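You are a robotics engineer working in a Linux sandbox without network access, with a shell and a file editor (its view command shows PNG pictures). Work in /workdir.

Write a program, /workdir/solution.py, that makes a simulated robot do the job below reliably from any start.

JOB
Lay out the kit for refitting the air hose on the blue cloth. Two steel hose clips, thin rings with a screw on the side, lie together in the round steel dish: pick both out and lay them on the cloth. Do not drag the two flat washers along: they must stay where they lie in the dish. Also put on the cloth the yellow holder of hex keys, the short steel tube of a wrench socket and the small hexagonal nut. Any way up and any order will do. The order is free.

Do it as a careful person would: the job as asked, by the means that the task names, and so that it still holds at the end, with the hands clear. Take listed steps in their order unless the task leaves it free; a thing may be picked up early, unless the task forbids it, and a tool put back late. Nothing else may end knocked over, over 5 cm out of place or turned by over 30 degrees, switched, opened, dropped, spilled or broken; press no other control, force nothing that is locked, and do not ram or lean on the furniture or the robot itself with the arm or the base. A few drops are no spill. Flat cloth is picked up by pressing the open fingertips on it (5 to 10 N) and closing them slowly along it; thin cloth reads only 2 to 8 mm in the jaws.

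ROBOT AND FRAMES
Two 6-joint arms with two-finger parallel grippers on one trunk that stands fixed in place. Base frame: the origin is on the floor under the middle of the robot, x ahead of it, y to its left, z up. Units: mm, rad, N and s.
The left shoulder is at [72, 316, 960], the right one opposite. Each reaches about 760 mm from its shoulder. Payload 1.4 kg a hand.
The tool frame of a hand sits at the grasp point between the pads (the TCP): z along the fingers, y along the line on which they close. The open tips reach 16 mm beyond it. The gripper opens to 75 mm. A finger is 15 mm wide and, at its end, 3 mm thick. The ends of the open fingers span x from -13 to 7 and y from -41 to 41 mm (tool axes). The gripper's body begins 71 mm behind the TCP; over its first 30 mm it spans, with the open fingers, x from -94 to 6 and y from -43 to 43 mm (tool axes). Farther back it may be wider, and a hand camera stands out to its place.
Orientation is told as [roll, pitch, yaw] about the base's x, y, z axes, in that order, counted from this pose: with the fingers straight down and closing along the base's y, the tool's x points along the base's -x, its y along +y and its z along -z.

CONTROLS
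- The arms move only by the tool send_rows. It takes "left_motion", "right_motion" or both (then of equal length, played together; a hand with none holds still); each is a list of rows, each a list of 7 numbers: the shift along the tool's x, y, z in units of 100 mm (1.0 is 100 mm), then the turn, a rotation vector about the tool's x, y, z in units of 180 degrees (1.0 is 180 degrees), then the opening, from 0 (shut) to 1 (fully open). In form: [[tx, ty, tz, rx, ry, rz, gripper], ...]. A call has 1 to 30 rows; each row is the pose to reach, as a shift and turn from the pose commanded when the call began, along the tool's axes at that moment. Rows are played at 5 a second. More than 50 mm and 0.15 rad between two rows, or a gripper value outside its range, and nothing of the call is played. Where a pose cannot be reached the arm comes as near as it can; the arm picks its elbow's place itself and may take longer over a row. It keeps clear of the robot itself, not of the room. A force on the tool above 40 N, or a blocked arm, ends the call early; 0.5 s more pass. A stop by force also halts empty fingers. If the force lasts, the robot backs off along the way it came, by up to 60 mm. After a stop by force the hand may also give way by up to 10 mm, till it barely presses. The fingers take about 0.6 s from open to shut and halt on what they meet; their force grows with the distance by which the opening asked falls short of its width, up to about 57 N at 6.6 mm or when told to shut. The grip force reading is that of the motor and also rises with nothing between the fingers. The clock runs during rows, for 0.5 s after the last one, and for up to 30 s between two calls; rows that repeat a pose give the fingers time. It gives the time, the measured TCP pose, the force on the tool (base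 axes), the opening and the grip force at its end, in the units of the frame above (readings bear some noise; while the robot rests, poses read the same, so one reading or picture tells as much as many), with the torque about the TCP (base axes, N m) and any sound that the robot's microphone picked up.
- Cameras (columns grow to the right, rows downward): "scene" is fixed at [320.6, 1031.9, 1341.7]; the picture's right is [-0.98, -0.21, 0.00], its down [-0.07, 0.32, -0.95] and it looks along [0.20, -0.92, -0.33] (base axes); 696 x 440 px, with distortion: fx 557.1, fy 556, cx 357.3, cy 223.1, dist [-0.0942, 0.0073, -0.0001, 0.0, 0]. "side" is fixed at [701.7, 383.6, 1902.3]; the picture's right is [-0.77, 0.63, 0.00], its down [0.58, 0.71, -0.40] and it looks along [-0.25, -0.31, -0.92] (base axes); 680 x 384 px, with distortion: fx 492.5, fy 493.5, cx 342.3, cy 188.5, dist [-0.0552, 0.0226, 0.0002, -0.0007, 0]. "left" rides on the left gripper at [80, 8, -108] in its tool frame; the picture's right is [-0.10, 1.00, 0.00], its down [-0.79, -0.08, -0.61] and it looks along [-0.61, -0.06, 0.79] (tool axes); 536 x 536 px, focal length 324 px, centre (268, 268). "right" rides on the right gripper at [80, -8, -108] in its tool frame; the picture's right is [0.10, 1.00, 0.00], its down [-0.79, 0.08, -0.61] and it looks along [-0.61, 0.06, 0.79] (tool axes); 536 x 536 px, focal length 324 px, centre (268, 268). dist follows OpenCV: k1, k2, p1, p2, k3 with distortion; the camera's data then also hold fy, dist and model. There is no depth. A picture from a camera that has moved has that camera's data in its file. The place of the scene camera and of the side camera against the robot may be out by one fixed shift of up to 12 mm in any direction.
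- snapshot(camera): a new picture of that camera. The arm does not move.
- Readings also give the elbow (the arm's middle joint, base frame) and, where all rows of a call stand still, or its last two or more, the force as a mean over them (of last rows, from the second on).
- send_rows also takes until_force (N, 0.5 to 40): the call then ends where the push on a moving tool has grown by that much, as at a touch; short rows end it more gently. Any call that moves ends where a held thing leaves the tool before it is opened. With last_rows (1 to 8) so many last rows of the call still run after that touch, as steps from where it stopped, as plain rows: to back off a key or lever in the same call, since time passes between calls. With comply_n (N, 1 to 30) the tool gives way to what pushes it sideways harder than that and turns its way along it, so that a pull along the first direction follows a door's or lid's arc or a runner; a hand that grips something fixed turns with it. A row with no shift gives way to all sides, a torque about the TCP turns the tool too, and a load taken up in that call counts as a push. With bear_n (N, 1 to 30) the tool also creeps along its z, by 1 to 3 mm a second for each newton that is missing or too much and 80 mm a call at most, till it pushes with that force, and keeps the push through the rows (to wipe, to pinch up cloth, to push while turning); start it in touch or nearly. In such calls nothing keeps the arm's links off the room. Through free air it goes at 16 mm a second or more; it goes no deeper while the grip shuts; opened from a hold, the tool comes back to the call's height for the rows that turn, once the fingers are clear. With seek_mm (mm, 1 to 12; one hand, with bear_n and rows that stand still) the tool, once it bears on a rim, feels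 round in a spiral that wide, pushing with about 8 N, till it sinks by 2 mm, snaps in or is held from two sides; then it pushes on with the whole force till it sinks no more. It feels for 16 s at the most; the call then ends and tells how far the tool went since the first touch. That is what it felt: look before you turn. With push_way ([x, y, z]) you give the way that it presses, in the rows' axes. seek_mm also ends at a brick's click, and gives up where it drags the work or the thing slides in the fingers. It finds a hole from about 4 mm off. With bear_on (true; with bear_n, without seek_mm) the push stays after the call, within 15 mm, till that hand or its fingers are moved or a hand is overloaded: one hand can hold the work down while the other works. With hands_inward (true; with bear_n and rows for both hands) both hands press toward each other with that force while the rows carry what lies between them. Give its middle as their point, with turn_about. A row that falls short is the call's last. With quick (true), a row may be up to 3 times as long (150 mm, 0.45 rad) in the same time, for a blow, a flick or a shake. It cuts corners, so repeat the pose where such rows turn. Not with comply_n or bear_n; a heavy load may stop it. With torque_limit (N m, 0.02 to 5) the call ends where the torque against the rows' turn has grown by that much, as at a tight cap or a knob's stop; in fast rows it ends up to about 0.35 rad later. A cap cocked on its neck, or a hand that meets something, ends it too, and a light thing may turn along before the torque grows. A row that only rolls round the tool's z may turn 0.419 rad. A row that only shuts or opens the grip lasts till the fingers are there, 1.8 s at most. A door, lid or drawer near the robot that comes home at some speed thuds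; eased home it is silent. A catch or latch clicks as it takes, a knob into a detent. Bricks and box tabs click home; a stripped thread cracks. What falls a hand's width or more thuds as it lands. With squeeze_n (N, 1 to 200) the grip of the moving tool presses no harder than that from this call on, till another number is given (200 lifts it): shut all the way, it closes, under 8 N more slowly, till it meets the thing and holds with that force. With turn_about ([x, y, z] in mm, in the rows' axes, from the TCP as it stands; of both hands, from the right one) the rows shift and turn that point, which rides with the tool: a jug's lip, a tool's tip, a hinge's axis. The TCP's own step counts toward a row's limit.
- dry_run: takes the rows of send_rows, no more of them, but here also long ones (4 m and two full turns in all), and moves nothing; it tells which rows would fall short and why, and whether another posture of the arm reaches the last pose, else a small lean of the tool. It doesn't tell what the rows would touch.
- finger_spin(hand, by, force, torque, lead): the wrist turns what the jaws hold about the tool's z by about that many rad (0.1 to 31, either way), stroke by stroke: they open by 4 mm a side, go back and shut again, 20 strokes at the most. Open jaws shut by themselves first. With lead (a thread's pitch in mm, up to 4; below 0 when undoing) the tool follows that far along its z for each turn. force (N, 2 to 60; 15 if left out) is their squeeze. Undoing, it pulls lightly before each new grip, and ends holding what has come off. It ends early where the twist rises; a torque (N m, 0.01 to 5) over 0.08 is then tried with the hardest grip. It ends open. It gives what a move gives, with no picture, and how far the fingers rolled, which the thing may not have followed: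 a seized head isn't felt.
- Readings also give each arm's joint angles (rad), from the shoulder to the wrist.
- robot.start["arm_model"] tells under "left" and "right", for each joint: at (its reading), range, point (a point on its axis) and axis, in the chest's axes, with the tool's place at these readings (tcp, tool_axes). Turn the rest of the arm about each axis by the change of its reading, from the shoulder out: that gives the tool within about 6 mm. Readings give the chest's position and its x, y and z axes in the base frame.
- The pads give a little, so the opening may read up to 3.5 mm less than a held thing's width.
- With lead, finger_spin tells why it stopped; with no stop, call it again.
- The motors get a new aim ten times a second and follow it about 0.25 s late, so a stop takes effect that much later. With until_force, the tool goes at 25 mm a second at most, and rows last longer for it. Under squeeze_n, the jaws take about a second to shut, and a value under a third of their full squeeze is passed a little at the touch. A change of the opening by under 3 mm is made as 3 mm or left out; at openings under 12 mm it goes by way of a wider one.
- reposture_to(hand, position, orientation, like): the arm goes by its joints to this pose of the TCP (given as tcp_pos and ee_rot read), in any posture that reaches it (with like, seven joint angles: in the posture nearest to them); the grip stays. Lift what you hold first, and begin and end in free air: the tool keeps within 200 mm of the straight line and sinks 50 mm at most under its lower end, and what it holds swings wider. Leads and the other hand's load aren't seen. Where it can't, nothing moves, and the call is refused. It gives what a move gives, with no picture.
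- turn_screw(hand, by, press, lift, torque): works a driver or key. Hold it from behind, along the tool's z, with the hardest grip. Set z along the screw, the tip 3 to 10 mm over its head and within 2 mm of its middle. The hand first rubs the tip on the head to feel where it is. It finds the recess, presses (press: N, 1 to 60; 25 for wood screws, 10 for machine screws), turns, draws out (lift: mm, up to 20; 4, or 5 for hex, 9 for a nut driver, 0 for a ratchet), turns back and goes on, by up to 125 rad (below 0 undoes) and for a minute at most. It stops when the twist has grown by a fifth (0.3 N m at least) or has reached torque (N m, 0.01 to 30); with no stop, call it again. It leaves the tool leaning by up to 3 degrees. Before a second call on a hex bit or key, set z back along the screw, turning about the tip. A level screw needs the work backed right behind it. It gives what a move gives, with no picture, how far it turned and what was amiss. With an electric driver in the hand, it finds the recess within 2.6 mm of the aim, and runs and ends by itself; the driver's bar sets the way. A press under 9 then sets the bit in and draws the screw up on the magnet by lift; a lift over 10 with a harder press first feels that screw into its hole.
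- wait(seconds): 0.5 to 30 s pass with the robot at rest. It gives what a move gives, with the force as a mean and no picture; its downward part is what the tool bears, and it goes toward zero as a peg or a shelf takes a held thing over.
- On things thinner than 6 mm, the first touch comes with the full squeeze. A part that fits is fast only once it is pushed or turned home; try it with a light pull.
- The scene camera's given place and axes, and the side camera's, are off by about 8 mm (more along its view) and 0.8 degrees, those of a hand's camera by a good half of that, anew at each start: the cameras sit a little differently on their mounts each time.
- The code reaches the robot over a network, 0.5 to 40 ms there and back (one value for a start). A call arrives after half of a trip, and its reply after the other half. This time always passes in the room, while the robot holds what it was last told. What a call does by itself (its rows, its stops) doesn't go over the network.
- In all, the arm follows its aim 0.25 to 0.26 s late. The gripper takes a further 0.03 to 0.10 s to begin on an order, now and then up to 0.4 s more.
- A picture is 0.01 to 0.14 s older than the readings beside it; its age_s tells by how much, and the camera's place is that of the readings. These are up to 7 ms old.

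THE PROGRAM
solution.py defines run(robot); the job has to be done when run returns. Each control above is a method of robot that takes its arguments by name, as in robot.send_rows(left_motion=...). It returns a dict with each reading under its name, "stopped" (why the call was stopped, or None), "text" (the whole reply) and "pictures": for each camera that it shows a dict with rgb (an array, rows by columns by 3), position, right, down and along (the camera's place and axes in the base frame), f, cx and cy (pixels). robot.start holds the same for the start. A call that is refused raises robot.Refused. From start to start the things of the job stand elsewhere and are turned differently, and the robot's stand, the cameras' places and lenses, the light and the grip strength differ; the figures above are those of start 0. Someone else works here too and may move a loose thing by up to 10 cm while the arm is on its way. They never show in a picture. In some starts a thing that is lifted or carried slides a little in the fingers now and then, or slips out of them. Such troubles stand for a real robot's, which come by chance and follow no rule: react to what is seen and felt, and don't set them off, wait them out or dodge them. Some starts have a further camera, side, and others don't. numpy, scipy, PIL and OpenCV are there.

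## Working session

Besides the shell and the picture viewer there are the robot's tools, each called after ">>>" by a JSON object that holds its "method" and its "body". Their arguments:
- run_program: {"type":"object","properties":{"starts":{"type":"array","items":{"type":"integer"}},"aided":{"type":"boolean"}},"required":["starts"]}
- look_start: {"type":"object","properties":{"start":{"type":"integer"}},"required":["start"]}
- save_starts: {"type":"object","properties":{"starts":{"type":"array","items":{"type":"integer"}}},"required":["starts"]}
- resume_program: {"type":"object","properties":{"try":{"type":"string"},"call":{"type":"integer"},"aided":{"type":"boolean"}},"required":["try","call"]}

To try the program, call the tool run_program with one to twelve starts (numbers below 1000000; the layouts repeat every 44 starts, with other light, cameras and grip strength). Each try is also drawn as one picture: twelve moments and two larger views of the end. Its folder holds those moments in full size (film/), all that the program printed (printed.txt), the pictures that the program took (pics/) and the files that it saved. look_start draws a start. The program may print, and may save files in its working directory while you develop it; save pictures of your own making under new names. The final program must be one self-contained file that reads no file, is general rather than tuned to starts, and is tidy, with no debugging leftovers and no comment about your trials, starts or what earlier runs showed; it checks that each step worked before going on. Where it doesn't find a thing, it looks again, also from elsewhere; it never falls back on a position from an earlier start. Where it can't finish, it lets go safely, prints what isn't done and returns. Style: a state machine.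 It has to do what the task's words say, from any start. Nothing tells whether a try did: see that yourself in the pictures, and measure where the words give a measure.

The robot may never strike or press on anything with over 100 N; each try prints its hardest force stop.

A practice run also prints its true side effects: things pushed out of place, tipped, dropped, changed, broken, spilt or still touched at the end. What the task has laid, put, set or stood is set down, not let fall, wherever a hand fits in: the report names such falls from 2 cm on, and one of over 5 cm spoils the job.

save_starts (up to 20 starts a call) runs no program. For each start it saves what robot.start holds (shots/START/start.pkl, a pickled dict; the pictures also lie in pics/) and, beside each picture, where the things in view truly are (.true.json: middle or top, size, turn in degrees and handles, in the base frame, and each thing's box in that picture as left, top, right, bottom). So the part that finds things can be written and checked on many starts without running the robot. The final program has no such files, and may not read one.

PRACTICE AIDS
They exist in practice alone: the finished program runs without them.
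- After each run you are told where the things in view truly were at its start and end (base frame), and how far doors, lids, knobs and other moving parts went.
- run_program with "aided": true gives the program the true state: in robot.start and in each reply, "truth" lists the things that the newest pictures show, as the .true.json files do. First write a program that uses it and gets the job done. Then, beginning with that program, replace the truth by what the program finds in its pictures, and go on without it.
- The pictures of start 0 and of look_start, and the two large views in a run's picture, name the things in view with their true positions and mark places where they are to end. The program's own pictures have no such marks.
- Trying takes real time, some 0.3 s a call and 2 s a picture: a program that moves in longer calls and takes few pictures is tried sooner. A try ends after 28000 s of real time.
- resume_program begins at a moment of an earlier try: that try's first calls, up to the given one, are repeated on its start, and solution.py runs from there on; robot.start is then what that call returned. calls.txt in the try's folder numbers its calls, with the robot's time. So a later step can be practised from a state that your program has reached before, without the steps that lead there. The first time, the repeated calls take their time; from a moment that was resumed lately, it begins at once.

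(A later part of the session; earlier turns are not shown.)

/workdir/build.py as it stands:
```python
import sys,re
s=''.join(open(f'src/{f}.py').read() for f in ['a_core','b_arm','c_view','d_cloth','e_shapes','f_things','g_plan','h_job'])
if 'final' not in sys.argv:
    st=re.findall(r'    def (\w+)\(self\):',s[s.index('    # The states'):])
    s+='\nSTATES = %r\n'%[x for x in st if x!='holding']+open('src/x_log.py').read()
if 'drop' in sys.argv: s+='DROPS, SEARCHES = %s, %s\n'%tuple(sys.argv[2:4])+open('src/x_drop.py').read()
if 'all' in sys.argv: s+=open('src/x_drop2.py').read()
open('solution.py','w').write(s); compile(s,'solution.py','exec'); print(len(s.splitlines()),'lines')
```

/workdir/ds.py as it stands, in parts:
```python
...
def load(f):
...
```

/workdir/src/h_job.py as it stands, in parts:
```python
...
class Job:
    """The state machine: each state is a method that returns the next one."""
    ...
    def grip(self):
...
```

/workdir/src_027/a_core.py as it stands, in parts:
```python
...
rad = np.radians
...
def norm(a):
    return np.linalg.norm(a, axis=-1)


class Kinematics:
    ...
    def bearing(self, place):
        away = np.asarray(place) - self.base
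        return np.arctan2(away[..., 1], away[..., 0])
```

>>> {"method": "run_program", "body": {"starts": [81,88,89,90,91,92], "aided": true}}

```text
start 81: the program ran to its end; ended at 357 s after 304 calls; force stops 0; side effects: none; picture: runs/028_start81/film.png
truly, at the start (base frame, mm): hose clip middle [550.0, 30.0, 900.0], turned -90.0 degrees; shop cloth middle [600.0, -150.0, 881.0], its own corners [[491.0, -62.0, 881.0], [513.0, -259.0, 881.0], [710.0, -239.0, 883.0], [689.0, -40.0, 881.0]], 100% lying open; hose clip middle [550.0, 72.0, 900.0], turned -90.0 degrees; nut middle [361.0, 89.0, 884.0], turned -152.0 degrees; socket middle [449.0, -9.0, 894.0], turned 86.0 degrees; hex key set middle [454.0, -377.0, 894.0], turned -111.0 degrees; washer middle [590.0, 50.0, 895.0], turned -90.0 degrees; washer middle [510.0, 40.0, 895.0], turned -90.0 degrees; steel parts dish middle [550.0, 50.0, 901.0], turned -90.0 degrees; data key middle [681.0, 350.0, 907.0], slid to -0.0 (shut 0.0, open 2.0); erase key middle [711.0, 333.0, 907.0], slid to -0.0 (shut 0.0, open 2.0); fault code reader middle [723.0, 350.0, 891.0], turned -90.0 degrees; read key middle [711.0, 367.0, 907.0], slid to -0.0 (shut 0.0, open 2.0)
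truly, at the end (base frame, mm): hose clip middle [554.0, -108.0, 887.0], turned -64.0 degrees; shop cloth middle [599.0, -150.0, 881.0], its own corners [[490.0, -62.0, 881.0], [512.0, -259.0, 881.0], [709.0, -239.0, 883.0], [688.0, -40.0, 881.0]], 100% lying open; hose clip middle [623.0, -115.0, 887.0], turned -117.0 degrees; nut middle [516.0, -82.0, 885.0], turned 161.0 degrees; socket middle [525.0, -158.0, 895.0], turned 83.0 degrees; hex key set middle [578.0, -204.0, 895.0], turned -169.0 degrees; washer middle [590.0, 50.0, 895.0], turned -90.0 degrees; washer middle [510.0, 40.0, 895.0], turned -90.0 degrees; cross-head screwdriver middle [642.0, -518.0, 893.0], turned -82.0 degrees
truly, parts that move: data key slides from 0 (shut) to 2 (open) mm: -0 at the start, -0 to -0 on the way, -0 at the end; erase key slides from 0 (shut) to 2 (open) mm: -0 at the start, -0 to -0 on the way, -0 at the end; read key slides from 0 (shut) to 2 (open) mm: -0 at the start, -0 to -0 on the way, -0 at the end

start 88: the program ran to its end; ended at 345 s after 284 calls; force stops 0; side effects: none; picture: runs/028_start88/film.png
truly, at the start (base frame, mm): hose clip middle [550.0, 280.0, 900.0], turned -90.0 degrees; shop cloth middle [600.0, 100.0, 881.0], its own corners [[491.0, 188.0, 881.0], [513.0, -9.0, 881.0], [710.0, 11.0, 883.0], [689.0, 210.0, 881.0]], 100% lying open; hose clip middle [550.0, 322.0, 900.0], turned -90.0 degrees; nut middle [379.0, 223.0, 884.0], turned -162.0 degrees; socket middle [403.0, 153.0, 894.0], turned 52.0 degrees; hex key set middle [618.0, -79.0, 894.0], turned 176.0 degrees; washer middle [590.0, 300.0, 895.0], turned -90.0 degrees; washer middle [510.0, 290.0, 895.0], turned -90.0 degrees; cross-head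 screwdriver middle [642.0, -268.0, 893.0], turned -82.0 degrees; lid middle [530.0, -220.0, 537.0], turned -80.0 degrees; steel parts dish middle [550.0, 300.0, 901.0], turned -90.0 degrees; torch middle [720.0, -280.0, 902.0], turned -78.0 degrees; data key middle [681.0, 600.0, 907.0], slid to -0.0 (shut 0.0, open 2.0)
truly, at the end (base frame, mm): hose clip middle [558.0, 139.0, 887.0], turned -93.0 degrees; shop cloth middle [601.0, 100.0, 881.0], its own corners [[493.0, 187.0, 881.0], [512.0, -9.0, 881.0], [710.0, 11.0, 883.0], [690.0, 209.0, 881.0]], 100% lying open; hose clip middle [628.0, 154.0, 887.0], turned -114.0 degrees; nut middle [520.0, 169.0, 885.0], turned -166.0 degrees; socket middle [533.0, 85.0, 895.0], turned 13.0 degrees; hex key set middle [572.0, 55.0, 895.0], turned -144.0 degrees; washer middle [590.0, 300.0, 895.0], turned -90.0 degrees; washer middle [510.0, 290.0, 895.0], turned -90.0 degrees; steel parts dish middle [550.0, 300.0, 901.0], turned -90.0 degrees; cross-head screwdriver middle [642.0, -268.0, 893.0], turned -82.0 degrees; data key middle [681.0, 600.0, 907.0], slid to -0.0 (shut 0.0, open 2.0)
truly, parts that move: data key slides from 0 (shut) to 2 (open) mm: -0 at the start, -0 to -0 on the way, -0 at the end; erase key slides from 0 (shut) to 2 (open) mm: -0 at the start, -0 to -0 on the way, -0 at the end; read key slides from 0 (shut) to 2 (open) mm: -0 at the start, -0 to -0 on the way, -0 at the end

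start 89: the program ran to its end; ended at 343 s after 278 calls; force stops 0; side effects: none; picture: runs/028_start89/film.png
truly, at the start (base frame, mm): hose clip middle [550.0, -20.0, 900.0], turned -90.0 degrees; shop cloth middle [600.0, -200.0, 881.0], its own corners [[491.0, -112.0, 881.0], [513.0, -309.0, 881.0], [710.0, -289.0, 883.0], [689.0, -90.0, 881.0]], 100% lying open; hose clip middle [550.0, 22.0, 900.0], turned -90.0 degrees; nut middle [366.0, 63.0, 884.0], turned 21.0 degrees; socket middle [381.0, -88.0, 894.0], turned 60.0 degrees; hex key set middle [545.0, -411.0, 894.0], turned -38.0 degrees; washer middle [590.0, 0.0, 895.0], turned -90.0 degrees; washer middle [510.0, -10.0, 895.0], turned -90.0 degrees; steel parts dish middle [550.0, 0.0, 901.0], turned -90.0 degrees; data key middle [681.0, 300.0, 907.0], slid to -0.0 (shut 0.0, open 2.0); erase key middle [711.0, 283.0, 907.0], slid to -0.0 (shut 0.0, open 2.0); read key middle [711.0, 317.0, 907.0], slid to -0.0 (shut 0.0, open 2.0); fault code reader middle [723.0, 300.0, 891.0], turned -90.0 degrees
truly, at the end (base frame, mm): hose clip middle [559.0, -152.0, 887.0], turned -52.0 degrees; shop cloth middle [601.0, -200.0, 881.0], its own corners [[492.0, -112.0, 881.0], [512.0, -309.0, 881.0], [710.0, -289.0, 883.0], [690.0, -91.0, 881.0]], 100% lying open; hose clip middle [629.0, -165.0, 887.0], turned -115.0 degrees; nut middle [522.0, -129.0, 885.0], turned -25.0 degrees; socket middle [525.0, -206.0, 895.0], turned -3.0 degrees; hex key set middle [589.0, -250.0, 895.0], turned 4.0 degrees; washer middle [590.0, 0.0, 895.0], turned -90.0 degrees; washer middle [510.0, -10.0, 895.0], turned -90.0 degrees; cross-head screwdriver middle [642.0, -568.0,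 893.0], turned -82.0 degrees
truly, parts that move: data key slides from 0 (shut) to 2 (open) mm: -0 at the start, -0 to -0 on the way, -0 at the end; erase key slides from 0 (shut) to 2 (open) mm: -0 at the start, -0 to -0 on the way, -0 at the end; read key slides from 0 (shut) to 2 (open) mm: -0 at the start, -0 to -0 on the way, -0 at the end

start 90: the program ran to its end; ended at 354 s after 294 calls; force stops 0; side effects: none; picture: runs/028_start90/film.png
truly, at the start (base frame, mm): hose clip middle [550.0, -20.0, 900.0], turned -90.0 degrees; shop cloth middle [600.0, -200.0, 881.0], its own corners [[491.0, -112.0, 881.0], [513.0, -309.0, 881.0], [710.0, -289.0, 883.0], [689.0, -90.0, 881.0]], 100% lying open; hose clip middle [550.0, 22.0, 900.0], turned -90.0 degrees; nut middle [424.0, 115.0, 884.0], turned -96.0 degrees; socket middle [453.0, -283.0, 894.0], turned 36.0 degrees; hex key set middle [438.0, -468.0, 894.0], turned 10.0 degrees; washer middle [590.0, 0.0, 895.0], turned -90.0 degrees; washer middle [510.0, -10.0, 895.0], turned -90.0 degrees; steel parts dish middle [550.0, 0.0, 901.0], turned -90.0 degrees; data key middle [681.0, 300.0, 907.0], slid to -0.0 (shut 0.0, open 2.0); erase key middle [711.0, 283.0, 907.0], slid to -0.0 (shut 0.0, open 2.0); read key middle [711.0, 317.0, 907.0], slid to -0.0 (shut 0.0, open 2.0); fault code reader middle [723.0, 300.0, 891.0], turned -90.0 degrees
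truly, at the end (base frame, mm): hose clip middle [557.0, -156.0, 887.0], turned -67.0 degrees; shop cloth middle [600.0, -200.0, 881.0], its own corners [[492.0, -112.0, 881.0], [512.0, -309.0, 881.0], [710.0, -289.0, 883.0], [689.0, -91.0, 881.0]], 100% lying open; hose clip middle [634.0, -165.0, 887.0], turned -112.0 degrees; nut middle [583.0, -201.0, 885.0], turned 147.0 degrees; socket middle [532.0, -206.0, 895.0], turned -13.0 degrees; hex key set middle [588.0, -253.0, 895.0], turned 6.0 degrees; washer middle [590.0, 0.0, 895.0], turned -90.0 degrees; washer middle [510.0, -10.0, 895.0], turned -90.0 degrees; cross-head screwdriver middle [642.0, -568.0, 893.0], turned -82.0 degrees
truly, parts that move: data key slides from 0 (shut) to 2 (open) mm: -0 at the start, -0 to -0 on the way, -0 at the end; erase key slides from 0 (shut) to 2 (open) mm: -0 at the start, -0 to -0 on the way, -0 at the end; read key slides from 0 (shut) to 2 (open) mm: -0 at the start, -0 to -0 on the way, -0 at the end

start 91: the program ran to its end; ended at 352 s after 286 calls; force stops 0; side effects: none; picture: runs/028_start91/film.png
truly, at the start (base frame, mm): hose clip middle [550.0, -20.0, 900.0], turned -90.0 degrees; shop cloth middle [600.0, -200.0, 881.0], its own corners [[491.0, -112.0, 881.0], [513.0, -309.0, 881.0], [710.0, -289.0, 883.0], [689.0, -90.0, 881.0]], 100% lying open; hose clip middle [550.0, 22.0, 900.0], turned -90.0 degrees; nut middle [396.0, 69.0, 884.0], turned -41.0 degrees; socket middle [435.0, -184.0, 894.0], turned -100.0 degrees; hex key set middle [434.0, -441.0, 894.0], turned -45.0 degrees; washer middle [590.0, 0.0, 895.0], turned -90.0 degrees; washer middle [510.0, -10.0, 895.0], turned -90.0 degrees; steel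 parts dish middle [550.0, 0.0, 901.0], turned -90.0 degrees; data key middle [681.0, 300.0, 907.0], slid to -0.0 (shut 0.0, open 2.0); erase key middle [711.0, 283.0, 907.0], slid to -0.0 (shut 0.0, open 2.0); read key middle [711.0, 317.0, 907.0], slid to -0.0 (shut 0.0, open 2.0); fault code reader middle [723.0, 300.0, 891.0], turned -90.0 degrees
truly, at the end (base frame, mm): hose clip middle [562.0, -159.0, 887.0], turned -43.0 degrees; shop cloth middle [604.0, -200.0, 881.0], its own corners [[494.0, -112.0, 881.0], [517.0, -309.0, 881.0], [714.0, -287.0, 883.0], [692.0, -90.0, 881.0]], 100% lying open; hose clip middle [628.0, -178.0, 887.0], turned -112.0 degrees; nut middle [530.0, -198.0, 885.0], turned -34.0 degrees; socket middle [523.0, -133.0, 895.0], turned -129.0 degrees; hex key set middle [586.0, -253.0, 895.0], turned 5.0 degrees; washer middle [590.0, 0.0, 895.0], turned -90.0 degrees; washer middle [510.0, -10.0, 895.0], turned -90.0 degrees; cross-head screwdriver middle [642.0, -568.0, 893.0], turned -82.0 degrees
truly, parts that move: data key slides from 0 (shut) to 2 (open) mm: -0 at the start, -0 to -0 on the way, -0 at the end; erase key slides from 0 (shut) to 2 (open) mm: -0 at the start, -0 to -0 on the way, -0 at the end; read key slides from 0 (shut) to 2 (open) mm: -0 at the start, -0 to -0 on the way, -0 at the end

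start 92: the program ran to its end; ended at 347 s after 293 calls; force stops 0; side effects: none; picture: runs/028_start92/film.png
truly, at the start (base frame, mm): hose clip middle [550.0, 30.0, 900.0], turned -90.0 degrees; shop cloth middle [600.0, -150.0, 881.0], its own corners [[491.0, -62.0, 881.0], [513.0, -259.0, 881.0], [710.0, -239.0, 883.0], [689.0, -40.0, 881.0]], 100% lying open; hose clip middle [550.0, 72.0, 900.0], turned -90.0 degrees; nut middle [394.0, -49.0, 884.0], turned 167.0 degrees; socket middle [403.0, -128.0, 894.0], turned -91.0 degrees; hex key set middle [452.0, -438.0, 894.0], turned -36.0 degrees; washer middle [590.0, 50.0, 895.0], turned -90.0 degrees; washer middle [510.0, 40.0, 895.0], turned -90.0 degrees; steel parts dish middle [550.0, 50.0, 901.0], turned -90.0 degrees; data key middle [681.0, 350.0, 907.0], slid to -0.0 (shut 0.0, open 2.0); erase key middle [711.0, 333.0, 907.0], slid to -0.0 (shut 0.0, open 2.0); read key middle [711.0, 367.0, 907.0], slid to -0.0 (shut 0.0, open 2.0); fault code reader middle [723.0, 350.0, 891.0], turned -90.0 degrees
truly, at the end (base frame, mm): hose clip middle [560.0, -109.0, 887.0], turned -54.0 degrees; shop cloth middle [602.0, -150.0, 881.0], its own corners [[494.0, -61.0, 881.0], [513.0, -259.0, 881.0], [711.0, -238.0, 883.0], [692.0, -41.0, 881.0]], 100% lying open; hose clip middle [632.0, -106.0, 887.0], turned -111.0 degrees; nut middle [526.0, -79.0, 885.0], turned 101.0 degrees; socket middle [527.0, -158.0, 895.0], turned -103.0 degrees; hex key set middle [586.0, -202.0, 895.0], turned 9.0 degrees; washer middle [590.0, 50.0, 895.0], turned -90.0 degrees; washer middle [510.0, 40.0, 895.0], turned -90.0 degrees; cross-head screwdriver middle [642.0, -518.0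, 893.0], turned -82.0 degrees
truly, parts that move: data key slides from 0 (shut) to 2 (open) mm: -0 at the start, -0 to -0 on the way, -0 at the end; erase key slides from 0 (shut) to 2 (open) mm: -0 at the start, -0 to -0 on the way, -0 at the end; read key slides from 0 (shut) to 2 (open) mm: -0 at the start, -0 to -0 on the way, -0 at the end
```

```bash
cd /workdir && python3 tr.py '028_*' && for d in runs/028_*; do echo $d; cat $d/printed.txt; done
```

```text
028_start81 FIND_CLOTH[4] c(608,-149) FIND_DISH[38] 
  Holder/r[53] p4.0 d f1 w35.6 f4 c(607,-149) 
  Clip/r[99] p15.1 d f-1 w3.1 f0 c(607,-150) 
  Clip/r[146] p12.2 d f-1 w2.5 f5 c(607,-150) 
  Socket/r[184] p4.7 d f4 d f0 w16.7 f0 c(608,-150) 
  Nut/r[252] p8.0 d f-3 w15.1 f1 c(607,-149) 
  fin[300] t=344.4
028_start88 FIND_CLOTH[4] c(601,101) FIND_DISH[38] 
  Holder/r[53] p9.9 d f1 w35.5 f6 c(601,101) 
  Clip/l[94] p5.0 d f-1 w2.4 f3 c(601,102) 
  Clip/l[139] p7.1 d f-2 w2.9 f1 c(603,101) 
  Socket/l[189] p2.9 d f2 w15.8 f2 c(604,104) 
  Nut/l[235] p5.3 d f-3 w15.1 f2 c(603,102) 
  fin[281] t=340.2
028_start89 FIND_CLOTH[4] c(604,-200) FIND_DISH[38] 
  Holder/r[53] p2.0 d f1 w35.6 f0 c(604,-200) 
  Clip/r[97] p9.7 d f-1 w3.0 f9 c(605,-202) 
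  Clip/r[134] p8.6 d f-2 w2.2 f-1 c(605,-201) 
  Socket/r[178] p3.8 d f3 w18.4 f-1 c(605,-202) 
  Nut/r[225] p5.1 d f-4 w15.2 f-0 c(606,-201) 
  fin[274] t=329.8
028_start90 FIND_CLOTH[4] c(598,-206) FIND_DISH[38] 
  Holder/r[53] p2.4 d f1 w35.6 f-0 c(598,-206) 
  Clip/r[101] p7.8 d f-2 w2.6 f-1 c(599,-207) 
  Clip/r[146] p7.4 d f-2 w2.3 f0 c(599,-207) 
  Socket/r[187] p3.4 d f4 w18.1 f4 c(599,-207) 
  Nut/r[229] p8.8 d f-4 d f1 w15.1 f5 c(600,-207) 
  fin[290] t=341.0
028_start91 FIND_CLOTH[4] c(609,-203) FIND_DISH[38] 
  Holder/r[53] p2.5 d f1 w35.7 f-0 c(612,-201) 
  Clip/r[103] p9.4 d f-1 w0.6 f-1 c(614,-204) 
  Clip/r[148] p8.7 d f-1 w0.8 f-0 c(613,-203) 
  Socket/r[190] p3.9 d f-2 w16.2 f1 c(613,-203) 
  Nut/r[235] p5.6 d f-3 w15.1 f-1 c(613,-204) 
  fin[282] t=339.5
028_start92 FIND_CLOTH[4] c(610,-155) FIND_DISH[38] 
  Holder/r[53] p2.9 d f1 w35.7 f0 c(610,-153) 
  Clip/r[99] p13.5 d f-1 w0.8 f0 rec-Ho.22[145] c(611,-156) 
  Clip/r[149] p11.5 d f-0 w3.4 f1 c(613,-156) 
  Socket/r[194] p4.3 d f2 w16.0 f0 c(613,-156) 
  Nut/r[242] p4.9 d f-2 w15.2 f1 c(612,-154) 
  fin[289] t=334.5
runs/028_start81
runs/028_start88
runs/028_start89
runs/028_start90
runs/028_start91
runs/028_start92
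```

```bash
cd /workdir && cat src/x_drop2.py; cat > src/x_yaw.py <<'E'
KIT = (Holder, Socket)
_prep = Job.prepare
def prepare(self):
    item = self.item
    if item.picks == 0:
        b = self.arm.bearing(item.seen.place)
        item.failed_yaws += list(b + rad(np.repeat(np.arange(-72, 73, 12), 3)))
    return _prep(self)
Job.prepare = prepare
E
sed -i "s/^if 'all' in sys.argv/if 'yaw' in sys.argv: s+=open('src\/x_yaw.py').read()\nif 'all' in sys.argv/" build.py; python3 build.py yaw
```

```text
_move = Arm.move; _dropped = set()
def _dropping(self, *path, **k):
    job = _R[0].job
    if _R[0].tag == 'carry' and len(path) > 5 and id(job.item) not in _dropped:
        _dropped.add(id(job.item))
        n = int(np.random.default_rng(int(abs(job.held_at[0]) * 1e4)).integers(8, len(path) - 1)); _say('   DROP at', n)
        _move(self, *path[:n + 1], step=15, rest=0)
        self.opening = self.width + 12.0; _move(self, path[n + 1], rest=0); self.shift(UP * 35); self.opening = 0.0; self.shift(UP * 1); return False
    return _move(self, *path, **k)
Arm.move = _dropping
1608 lines
```

>>> {"method": "run_program", "body": {"starts": [81,89], "aided": true}}

```text
start 81: the program ran to its end; ended at 184 s after 138 calls; force stops 0; side effects: none; picture: runs/029_start81/film.png
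truly, at the start (base frame, mm): hose clip middle [550.0, 30.0, 900.0], turned -90.0 degrees; shop cloth middle [600.0, -150.0, 881.0], its own corners [[491.0, -62.0, 881.0], [513.0, -259.0, 881.0], [710.0, -239.0, 883.0], [689.0, -40.0, 881.0]], 100% lying open; hose clip middle [550.0, 72.0, 900.0], turned -90.0 degrees; nut middle [361.0, 89.0, 884.0], turned -152.0 degrees; socket middle [449.0, -9.0, 894.0], turned 86.0 degrees; hex key set middle [454.0, -377.0, 894.0], turned -111.0 degrees; washer middle [590.0, 50.0, 895.0], turned -90.0 degrees; washer middle [510.0, 40.0, 895.0], turned -90.0 degrees; steel parts dish middle [550.0, 50.0, 901.0], turned -90.0 degrees; data key middle [681.0, 350.0, 907.0], slid to -0.0 (shut 0.0, open 2.0); erase key middle [711.0, 333.0, 907.0], slid to -0.0 (shut 0.0, open 2.0); fault code reader middle [723.0, 350.0, 891.0], turned -90.0 degrees; read key middle [711.0, 367.0, 907.0], slid to -0.0 (shut 0.0, open 2.0)
truly, at the end (base frame, mm): hose clip middle [550.0, 30.0, 900.0], turned -90.0 degrees; shop cloth middle [602.0, -150.0, 881.0], its own corners [[492.0, -63.0, 881.0], [516.0, -260.0, 881.0], [712.0, -237.0, 883.0], [689.0, -39.0, 881.0]], 100% lying open; hose clip middle [550.0, 72.0, 900.0], turned -90.0 degrees; nut middle [361.0, 89.0, 884.0], turned -152.0 degrees; socket middle [532.0, -98.0, 895.0], turned 143.0 degrees; hex key set middle [584.0, -203.0, 895.0], turned 8.0 degrees; washer middle [590.0, 50.0, 895.0], turned -90.0 degrees; washer middle [510.0, 40.0, 895.0], turned -90.0 degrees; cross-head screwdriver middle [642.0, -518.0, 893.0], turned -82.0 degrees
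truly, parts that move: data key slides from 0 (shut) to 2 (open) mm: -0 at the start, -0 to -0 on the way, -0 at the end; erase key slides from 0 (shut) to 2 (open) mm: -0 at the start, -0 to -0 on the way, -0 at the end; read key slides from 0 (shut) to 2 (open) mm: -0 at the start, -0 to -0 on the way, -0 at the end

start 89: the program ran to its end; ended at 187 s after 143 calls; force stops 0; side effects: none; picture: runs/029_start89/film.png
truly, at the start (base frame, mm): hose clip middle [550.0, -20.0, 900.0], turned -90.0 degrees; shop cloth middle [600.0, -200.0, 881.0], its own corners [[491.0, -112.0, 881.0], [513.0, -309.0, 881.0], [710.0, -289.0, 883.0], [689.0, -90.0, 881.0]], 100% lying open; hose clip middle [550.0, 22.0, 900.0], turned -90.0 degrees; nut middle [366.0, 63.0, 884.0], turned 21.0 degrees; socket middle [381.0, -88.0, 894.0], turned 60.0 degrees; hex key set middle [545.0, -411.0, 894.0], turned -38.0 degrees; washer middle [590.0, 0.0, 895.0], turned -90.0 degrees; washer middle [510.0, -10.0, 895.0], turned -90.0 degrees; steel parts dish middle [550.0, 0.0, 901.0], turned -90.0 degrees; data key middle [681.0, 300.0, 907.0], slid to -0.0 (shut 0.0, open 2.0); erase key middle [711.0, 283.0, 907.0], slid to -0.0 (shut 0.0, open 2.0); read key middle [711.0, 317.0, 907.0], slid to -0.0 (shut 0.0, open 2.0); fault code reader middle [723.0, 300.0, 891.0], turned -90.0 degrees
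truly, at the end (base frame, mm): hose clip middle [550.0, -20.0, 900.0], turned -90.0 degrees; shop cloth middle [600.0, -200.0, 881.0], its own corners [[491.0, -112.0, 881.0], [513.0, -309.0, 881.0], [710.0, -288.0, 883.0], [689.0, -90.0, 881.0]], 100% lying open; hose clip middle [550.0, 22.0, 900.0], turned -90.0 degrees; nut middle [366.0, 63.0, 884.0], turned 21.0 degrees; socket middle [528.0, -156.0, 895.0], turned 137.0 degrees; hex key set middle [597.0, -250.0, 895.0], turned 5.0 degrees; washer middle [590.0, 0.0, 895.0], turned -90.0 degrees; washer middle [510.0, -10.0, 895.0], turned -90.0 degrees; cross-head screwdriver middle [642.0, -568.0, 893.0], turned -82.0 degrees
truly, parts that move: data key slides from 0 (shut) to 2 (open) mm: -0 at the start, -0 to -0 on the way, -0 at the end; erase key slides from 0 (shut) to 2 (open) mm: -0 at the start, -0 to -0 on the way, -0 at the end; read key slides from 0 (shut) to 2 (open) mm: -0 at the start, -0 to -0 on the way, -0 at the end
```

```bash
cd /workdir && python3 build.py final && python3 tr.py '029_*' && grep -h -E "plan|ANCHOR|track|width|cloth" runs/029_start8*/trace.txt | cut -c1-170
```

```text
1525 lines
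029_start81 FIND_CLOTH[4] c(608,-149) FIND_DISH[38] 
  Holder/r[45] p5.1 d f2 w35.6 f-2 c(609,-147) 
  Socket/r[91] p14.1 d f1 w16.0 f0 c(609,-149) 
  fin[134] t=171.8
029_start89 FIND_CLOTH[4] c(604,-200) FIND_DISH[38] 
  Holder/r[45] p16.2 tra-Ho.86[49] RETREAT[49] 
  Holder/r[53] p17.3 d f3 w35.6 f-2 c(604,-200) 
  Socket/r[99] p2.5 d f1 w16.0 f5 c(604,-202) 
  fin[139] t=174.3
[4] == find_cloth   t=7.8
[38]    cloth [ 607.8 -148.8    0.1] [(array([2.3, 0.2, 0.8]), array([ 1.3,  1.3, -1.5,  1.1,  0.9,  0.3]), array([-4.2, -4. , -2.2])), (array([-7. , -3.4, -0.2]), array(
[47]    plan 5.1  out [0. 0. 0.] grip [0. 0. 0.] [249.6  32.   10. ] spot [ 593.5 -200.7  882.    10.5   32.     0. ]
[49]    track True Holder s0.87 [ 461.8 -381.3  876.6] y69 miss [ 31.8   7.  -96.7]
[51]    track True Holder s0.88 [ 461.7 -382.   879.2] y69 miss [  3.6   0.7 -43.1]
[66]    width 35.6 pose [ 462.  -381.1  887.6 -110.2   31.8   10.8] stopped None
[67]    width 35.6 pose [ 456.7 -379.7  904.3 -109.9   32.4    9. ] stopped None
[69]    width 35.6 pose [ 587.8 -204.   921.9   10.    30.3   -0.3] stopped None
[84]    width 35.6 pose [ 592.7 -201.1  887.6   10.2   30.2   -0.4] stopped None
[87] == check_cloth Holder right t=122.7
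[89]    cloth [ 608.7 -147.3    0.1] [-68]
[93]    plan 14.1  out [-0. -0.  0.] grip [0. 0. 0.] [330.  35.   0.] spot [541.8 -95.1 882.   23.   35.    0. ]
[95]    track True Socket s0.57 [455.   -9.  878.8] y0 miss [ 34.   -2.5 -93. ]
[97]    track True Socket s0.71 [456.4  -9.9 879.6] y0 miss [  4.1  -1.4 -49.7]
[111]    width 16.0 pose [455.3  -9.4 884.3 -30.   34.8   0.2] stopped None
[112]    width 16.0 pose [454.   -9.7 910.6 -29.9  34.7  -0. ] stopped None
[113]    width 16.0 pose [539.7 -95.5 916.4  22.6  35.4  -0.2] stopped None
[127]    width 16.0 pose [542.1 -95.2 886.7  22.6  35.4  -0.3] stopped None
[130] == check_cloth Socket right t=169.0
[132]    cloth [ 609.2 -149.2    0.1] [20]
[4] == find_cloth   t=7.8
[38]    cloth [ 603.7 -200.4    0.1] [(array([ 4.3, -0.1,  1.4]), array([ 1.4,  1.4, -1.1,  3.4,  0.5, -0.8]), array([-1.2,  1.5,  7.5])), (array([-3.3, -2.9,  0.6]), arr
[47]    plan 16.2  out [0. 0. 0.] grip [0. 0. 0.] [-22.1  32.    0. ] spot [ 598.9 -251.2  882.     5.2   32.     0. ]
[49]    track False Holder s0.86 [ 614.  -392.4  877.7] y-38 miss [ 32.8   2.8 -95. ]
[55]    plan 17.3  out [0. 0. 0.] grip [-7.8  6.2  0. ] [314.6  29.   10. ] spot [ 589.  -252.2  882.     5.1   29.     0. ]
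[57]    track True Holder s0.85 [ 612.5 -393.6  877.9] y142 miss [ 26.2   5.8 -96.4]
[59]    track True Holder s0.88 [ 611.8 -396.2  878.7] y141 miss [  3.   -4.  -50.1]
[73]    width 35.6 pose [ 604.2 -386.3  891.6  -44.9   29.6   10.3] stopped None
[74]    width 35.6 pose [ 597.8 -384.   914.   -45.1   28.4    9.3] stopped None
[75]    width 35.6 pose [ 581.5 -254.8  908.7    4.6   26.1    0.1] stopped None
[92]    width 35.6 pose [ 589.6 -252.3  891.1    4.8   28.1    0. ] stopped None
[95] == check_cloth Holder right t=126.6
[97]    cloth [ 603.7 -200.2    0.1] [-114]
[101]    plan 2.5  out [-0.  0.  0.] grip [0. 0. 0.] [300.  20.   0.] spot [ 528.8 -157.8  882.    16.9   20.     0. ]
[103]    track True Socket s0.71 [382.5 -89.2 881.5] y0 miss [ 20.   -3.7 -96.5]
[105]    track True Socket s0.71 [382.9 -90.6 880.4] y0 miss [  1.   -1.1 -50.8]
[121]    width 16.0 pose [376.7 -88.6 883.7 -59.9  20.1  -0.3] stopped None
[122]    width 16.0 pose [374.8 -89.8 903.7 -59.7  20.2  -1.3] stopped None
[123]    width 16.0 pose [ 528.4 -158.2  922.1   16.6   20.2   -0.2] stopped None
[132]    width 16.0 pose [ 528.4 -158.3  889.6   16.6   19.7   -0.2] stopped None
[135] == check_cloth Socket right t=171.4
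[137]    cloth [ 604.3 -201.9    0.1] [31]
```

```bash
cd /workdir && cat > t72.py <<'E'
from dg import *
import json
B=np.array([[60,300.],[60,-300]])
D={}
for s in range(44):
    for f in glob.glob(f'shots/{s}/**/*.true.json',recursive=True):
        j=json.load(open(f)); j=j if isinstance(j,list) else j.get('things',j.get('truth'))
        for t in j:
            n=t['name']
            if n in('hex key set','socket','nut'): D.setdefault(n,{})[s]=np.array(t.get('middle',t.get('top'))[:2])
for n,d in D.items(): print(n,sorted(int(norm(p-B).min()) for p in d.values()))
# disturbances seen
for f in sorted(glob.glob('runs/0[12]*/log.pkl')):
    if os.path.getsize(f)>2e8: continue
    try: L=pickle.load(open(f,'rb'))
    except Exception: continue
    last={}; grip=set()
    for i,l in enumerate(L):
        if l['tag']=='grip' and 'target' in l: grip.add(l['target'][0])
        if l['call']!='snapshot' and i: continue
        for t in l.get('truth',[]):
            n=t['name']; k={'hex key set':'Holder','socket':'Socket','nut':'Nut'}.get(n)
            if k and k not in grip:
                p=np.array(t.get('middle',t.get('top'))[:2])
                if n in last and norm(p-last[n])>40: print(f[5:-8],k,last[n],'->',p,int(norm(last[n]-B).min()),int(norm(p-B).min()))
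                last[n]=p
E
timeout 550 python3 t72.py
```

```text
Traceback (most recent call last):
  File "/workdir/t72.py", line 10, in <module>
    if n in('hex key set','socket','nut'): D.setdefault(n,{})[s]=np.array(t.get('middle',t.get('top'))[:2])
                                                                          ~~~~~~~~~~~~~~~~~~~~~~~~~~~~^^^^
TypeError: 'NoneType' object is not subscriptable
```

```bash
cd /workdir && f=$(ls shots/0/*/*.true.json shots/0/*.true.json 2>/dev/null | head -1); echo $f; head -c 500 $f; echo; cat t64.py
```

```text
shots/0/pics/000_left.true.json
{"time_s": 0.0, "things": [{"name": "hose clip", "centre": [550.0, 280.0, 900.0], "size": [42.0, 49.0, 12.0], "yaw": -90.0, "tilt": 0, "foot_top_z": [894.0, 906.0]}, {"name": "shop cloth", "centre": [600.0, 100.0, 881.0], "corners": [[710.0, 11.0, 883.0], [689.0, 210.0, 881.0], [491.0, 188.0, 881.0], [513.0, -9.0, 881.0]], "top_z": 883.0, "own_corners": [[491.0, 188.0, 881.0], [513.0, -9.0, 881.0], [710.0, 11.0, 883.0], [689.0, 210.0, 881.0]], "lies_open": 1.0}, {"name": "hose clip", "centre": [
import pickle,sys,numpy as np
L=pickle.load(open('runs/'+sys.argv[1]+'/log.pkl','rb')); last={}
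for i,l in enumerate(L):
    if l['call']!='snapshot': continue
    for n in sys.argv[2:]:
        T=[t for t in l.get('truth',[]) if n in t['name']]
        if len(T)<(2 if n in('washer','clip') else 1): continue
        s=' '.join('(%d,%d,%d t%d y%d)'%(*t['centre'],t['tilt'],t['yaw']) for t in T)
        if s!=last.get(n): print(i,l['tag'],n,s); last[n]=s
```

```bash
cd /workdir && sed -i "s/t.get('middle',t.get('top'))/t['centre']/g" t72.py && timeout 570 python3 t72.py
```

```text
nut [284, 319, 328, 331, 342, 353, 353, 357, 365, 366, 366, 367, 367, 368, 370, 374, 377, 385, 386, 387, 407, 408, 408, 412, 417, 422, 424, 427, 433, 434, 434, 436, 441, 444, 446, 446, 449, 453, 461, 469, 477, 494]
socket [306, 312, 318, 321, 329, 330, 333, 340, 341, 348, 354, 373, 375, 377, 383, 384, 390, 391, 392, 392, 393, 393, 394, 397, 398, 400, 406, 410, 412, 420, 422, 423, 428, 432, 436, 439, 448, 453, 453, 458, 460, 485]
hex key set [373, 382, 393, 399, 401, 413, 415, 415, 417, 418, 431, 435, 441, 442, 445, 448, 459, 461, 462, 462, 481, 491, 494, 497, 512, 512, 523, 531, 542, 548, 552, 565, 583, 583, 583, 586, 595, 595, 600, 607, 645, 652]
010_start0 Socket [403. 153.] -> [620. 147.] 373 580
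010_start0 Nut [379. 223.] -> [544.   6.] 328 566
010_start2 Holder [ 438. -468.] -> [ 595. -251.] 413 537
010_start2 Socket [ 453. -283.] -> [ 538. -227.] 393 483
012_start11 Nut [385. 192.] -> [350. 133.] 342 334
012_start2 Holder [ 438. -468.] -> [ 487. -449.] 413 452
012_start4 Socket [ 403. -128.] -> [344. -58.] 383 373
013_start11 Holder [ 623. -106.] -> [694. -83.] 595 670
013_start7 Socket [358. 151.] -> [354. 100.] 333 355
014_start16 Holder [ 667. -320.] -> [ 695. -379.] 607 639
014_start30 Holder [595.  38.] -> [504.  22.] 595 523
019_start27 Socket [386. -83.] -> [ 450. -108.] 391 434
020_start31 Holder [ 502. -433.] -> [ 595. -412.] 461 546
027_start74 Holder [595.  38.] -> [633. -40.] 595 629
029_start89 Holder [ 545. -411.] -> [ 608. -389.] 497 555
```

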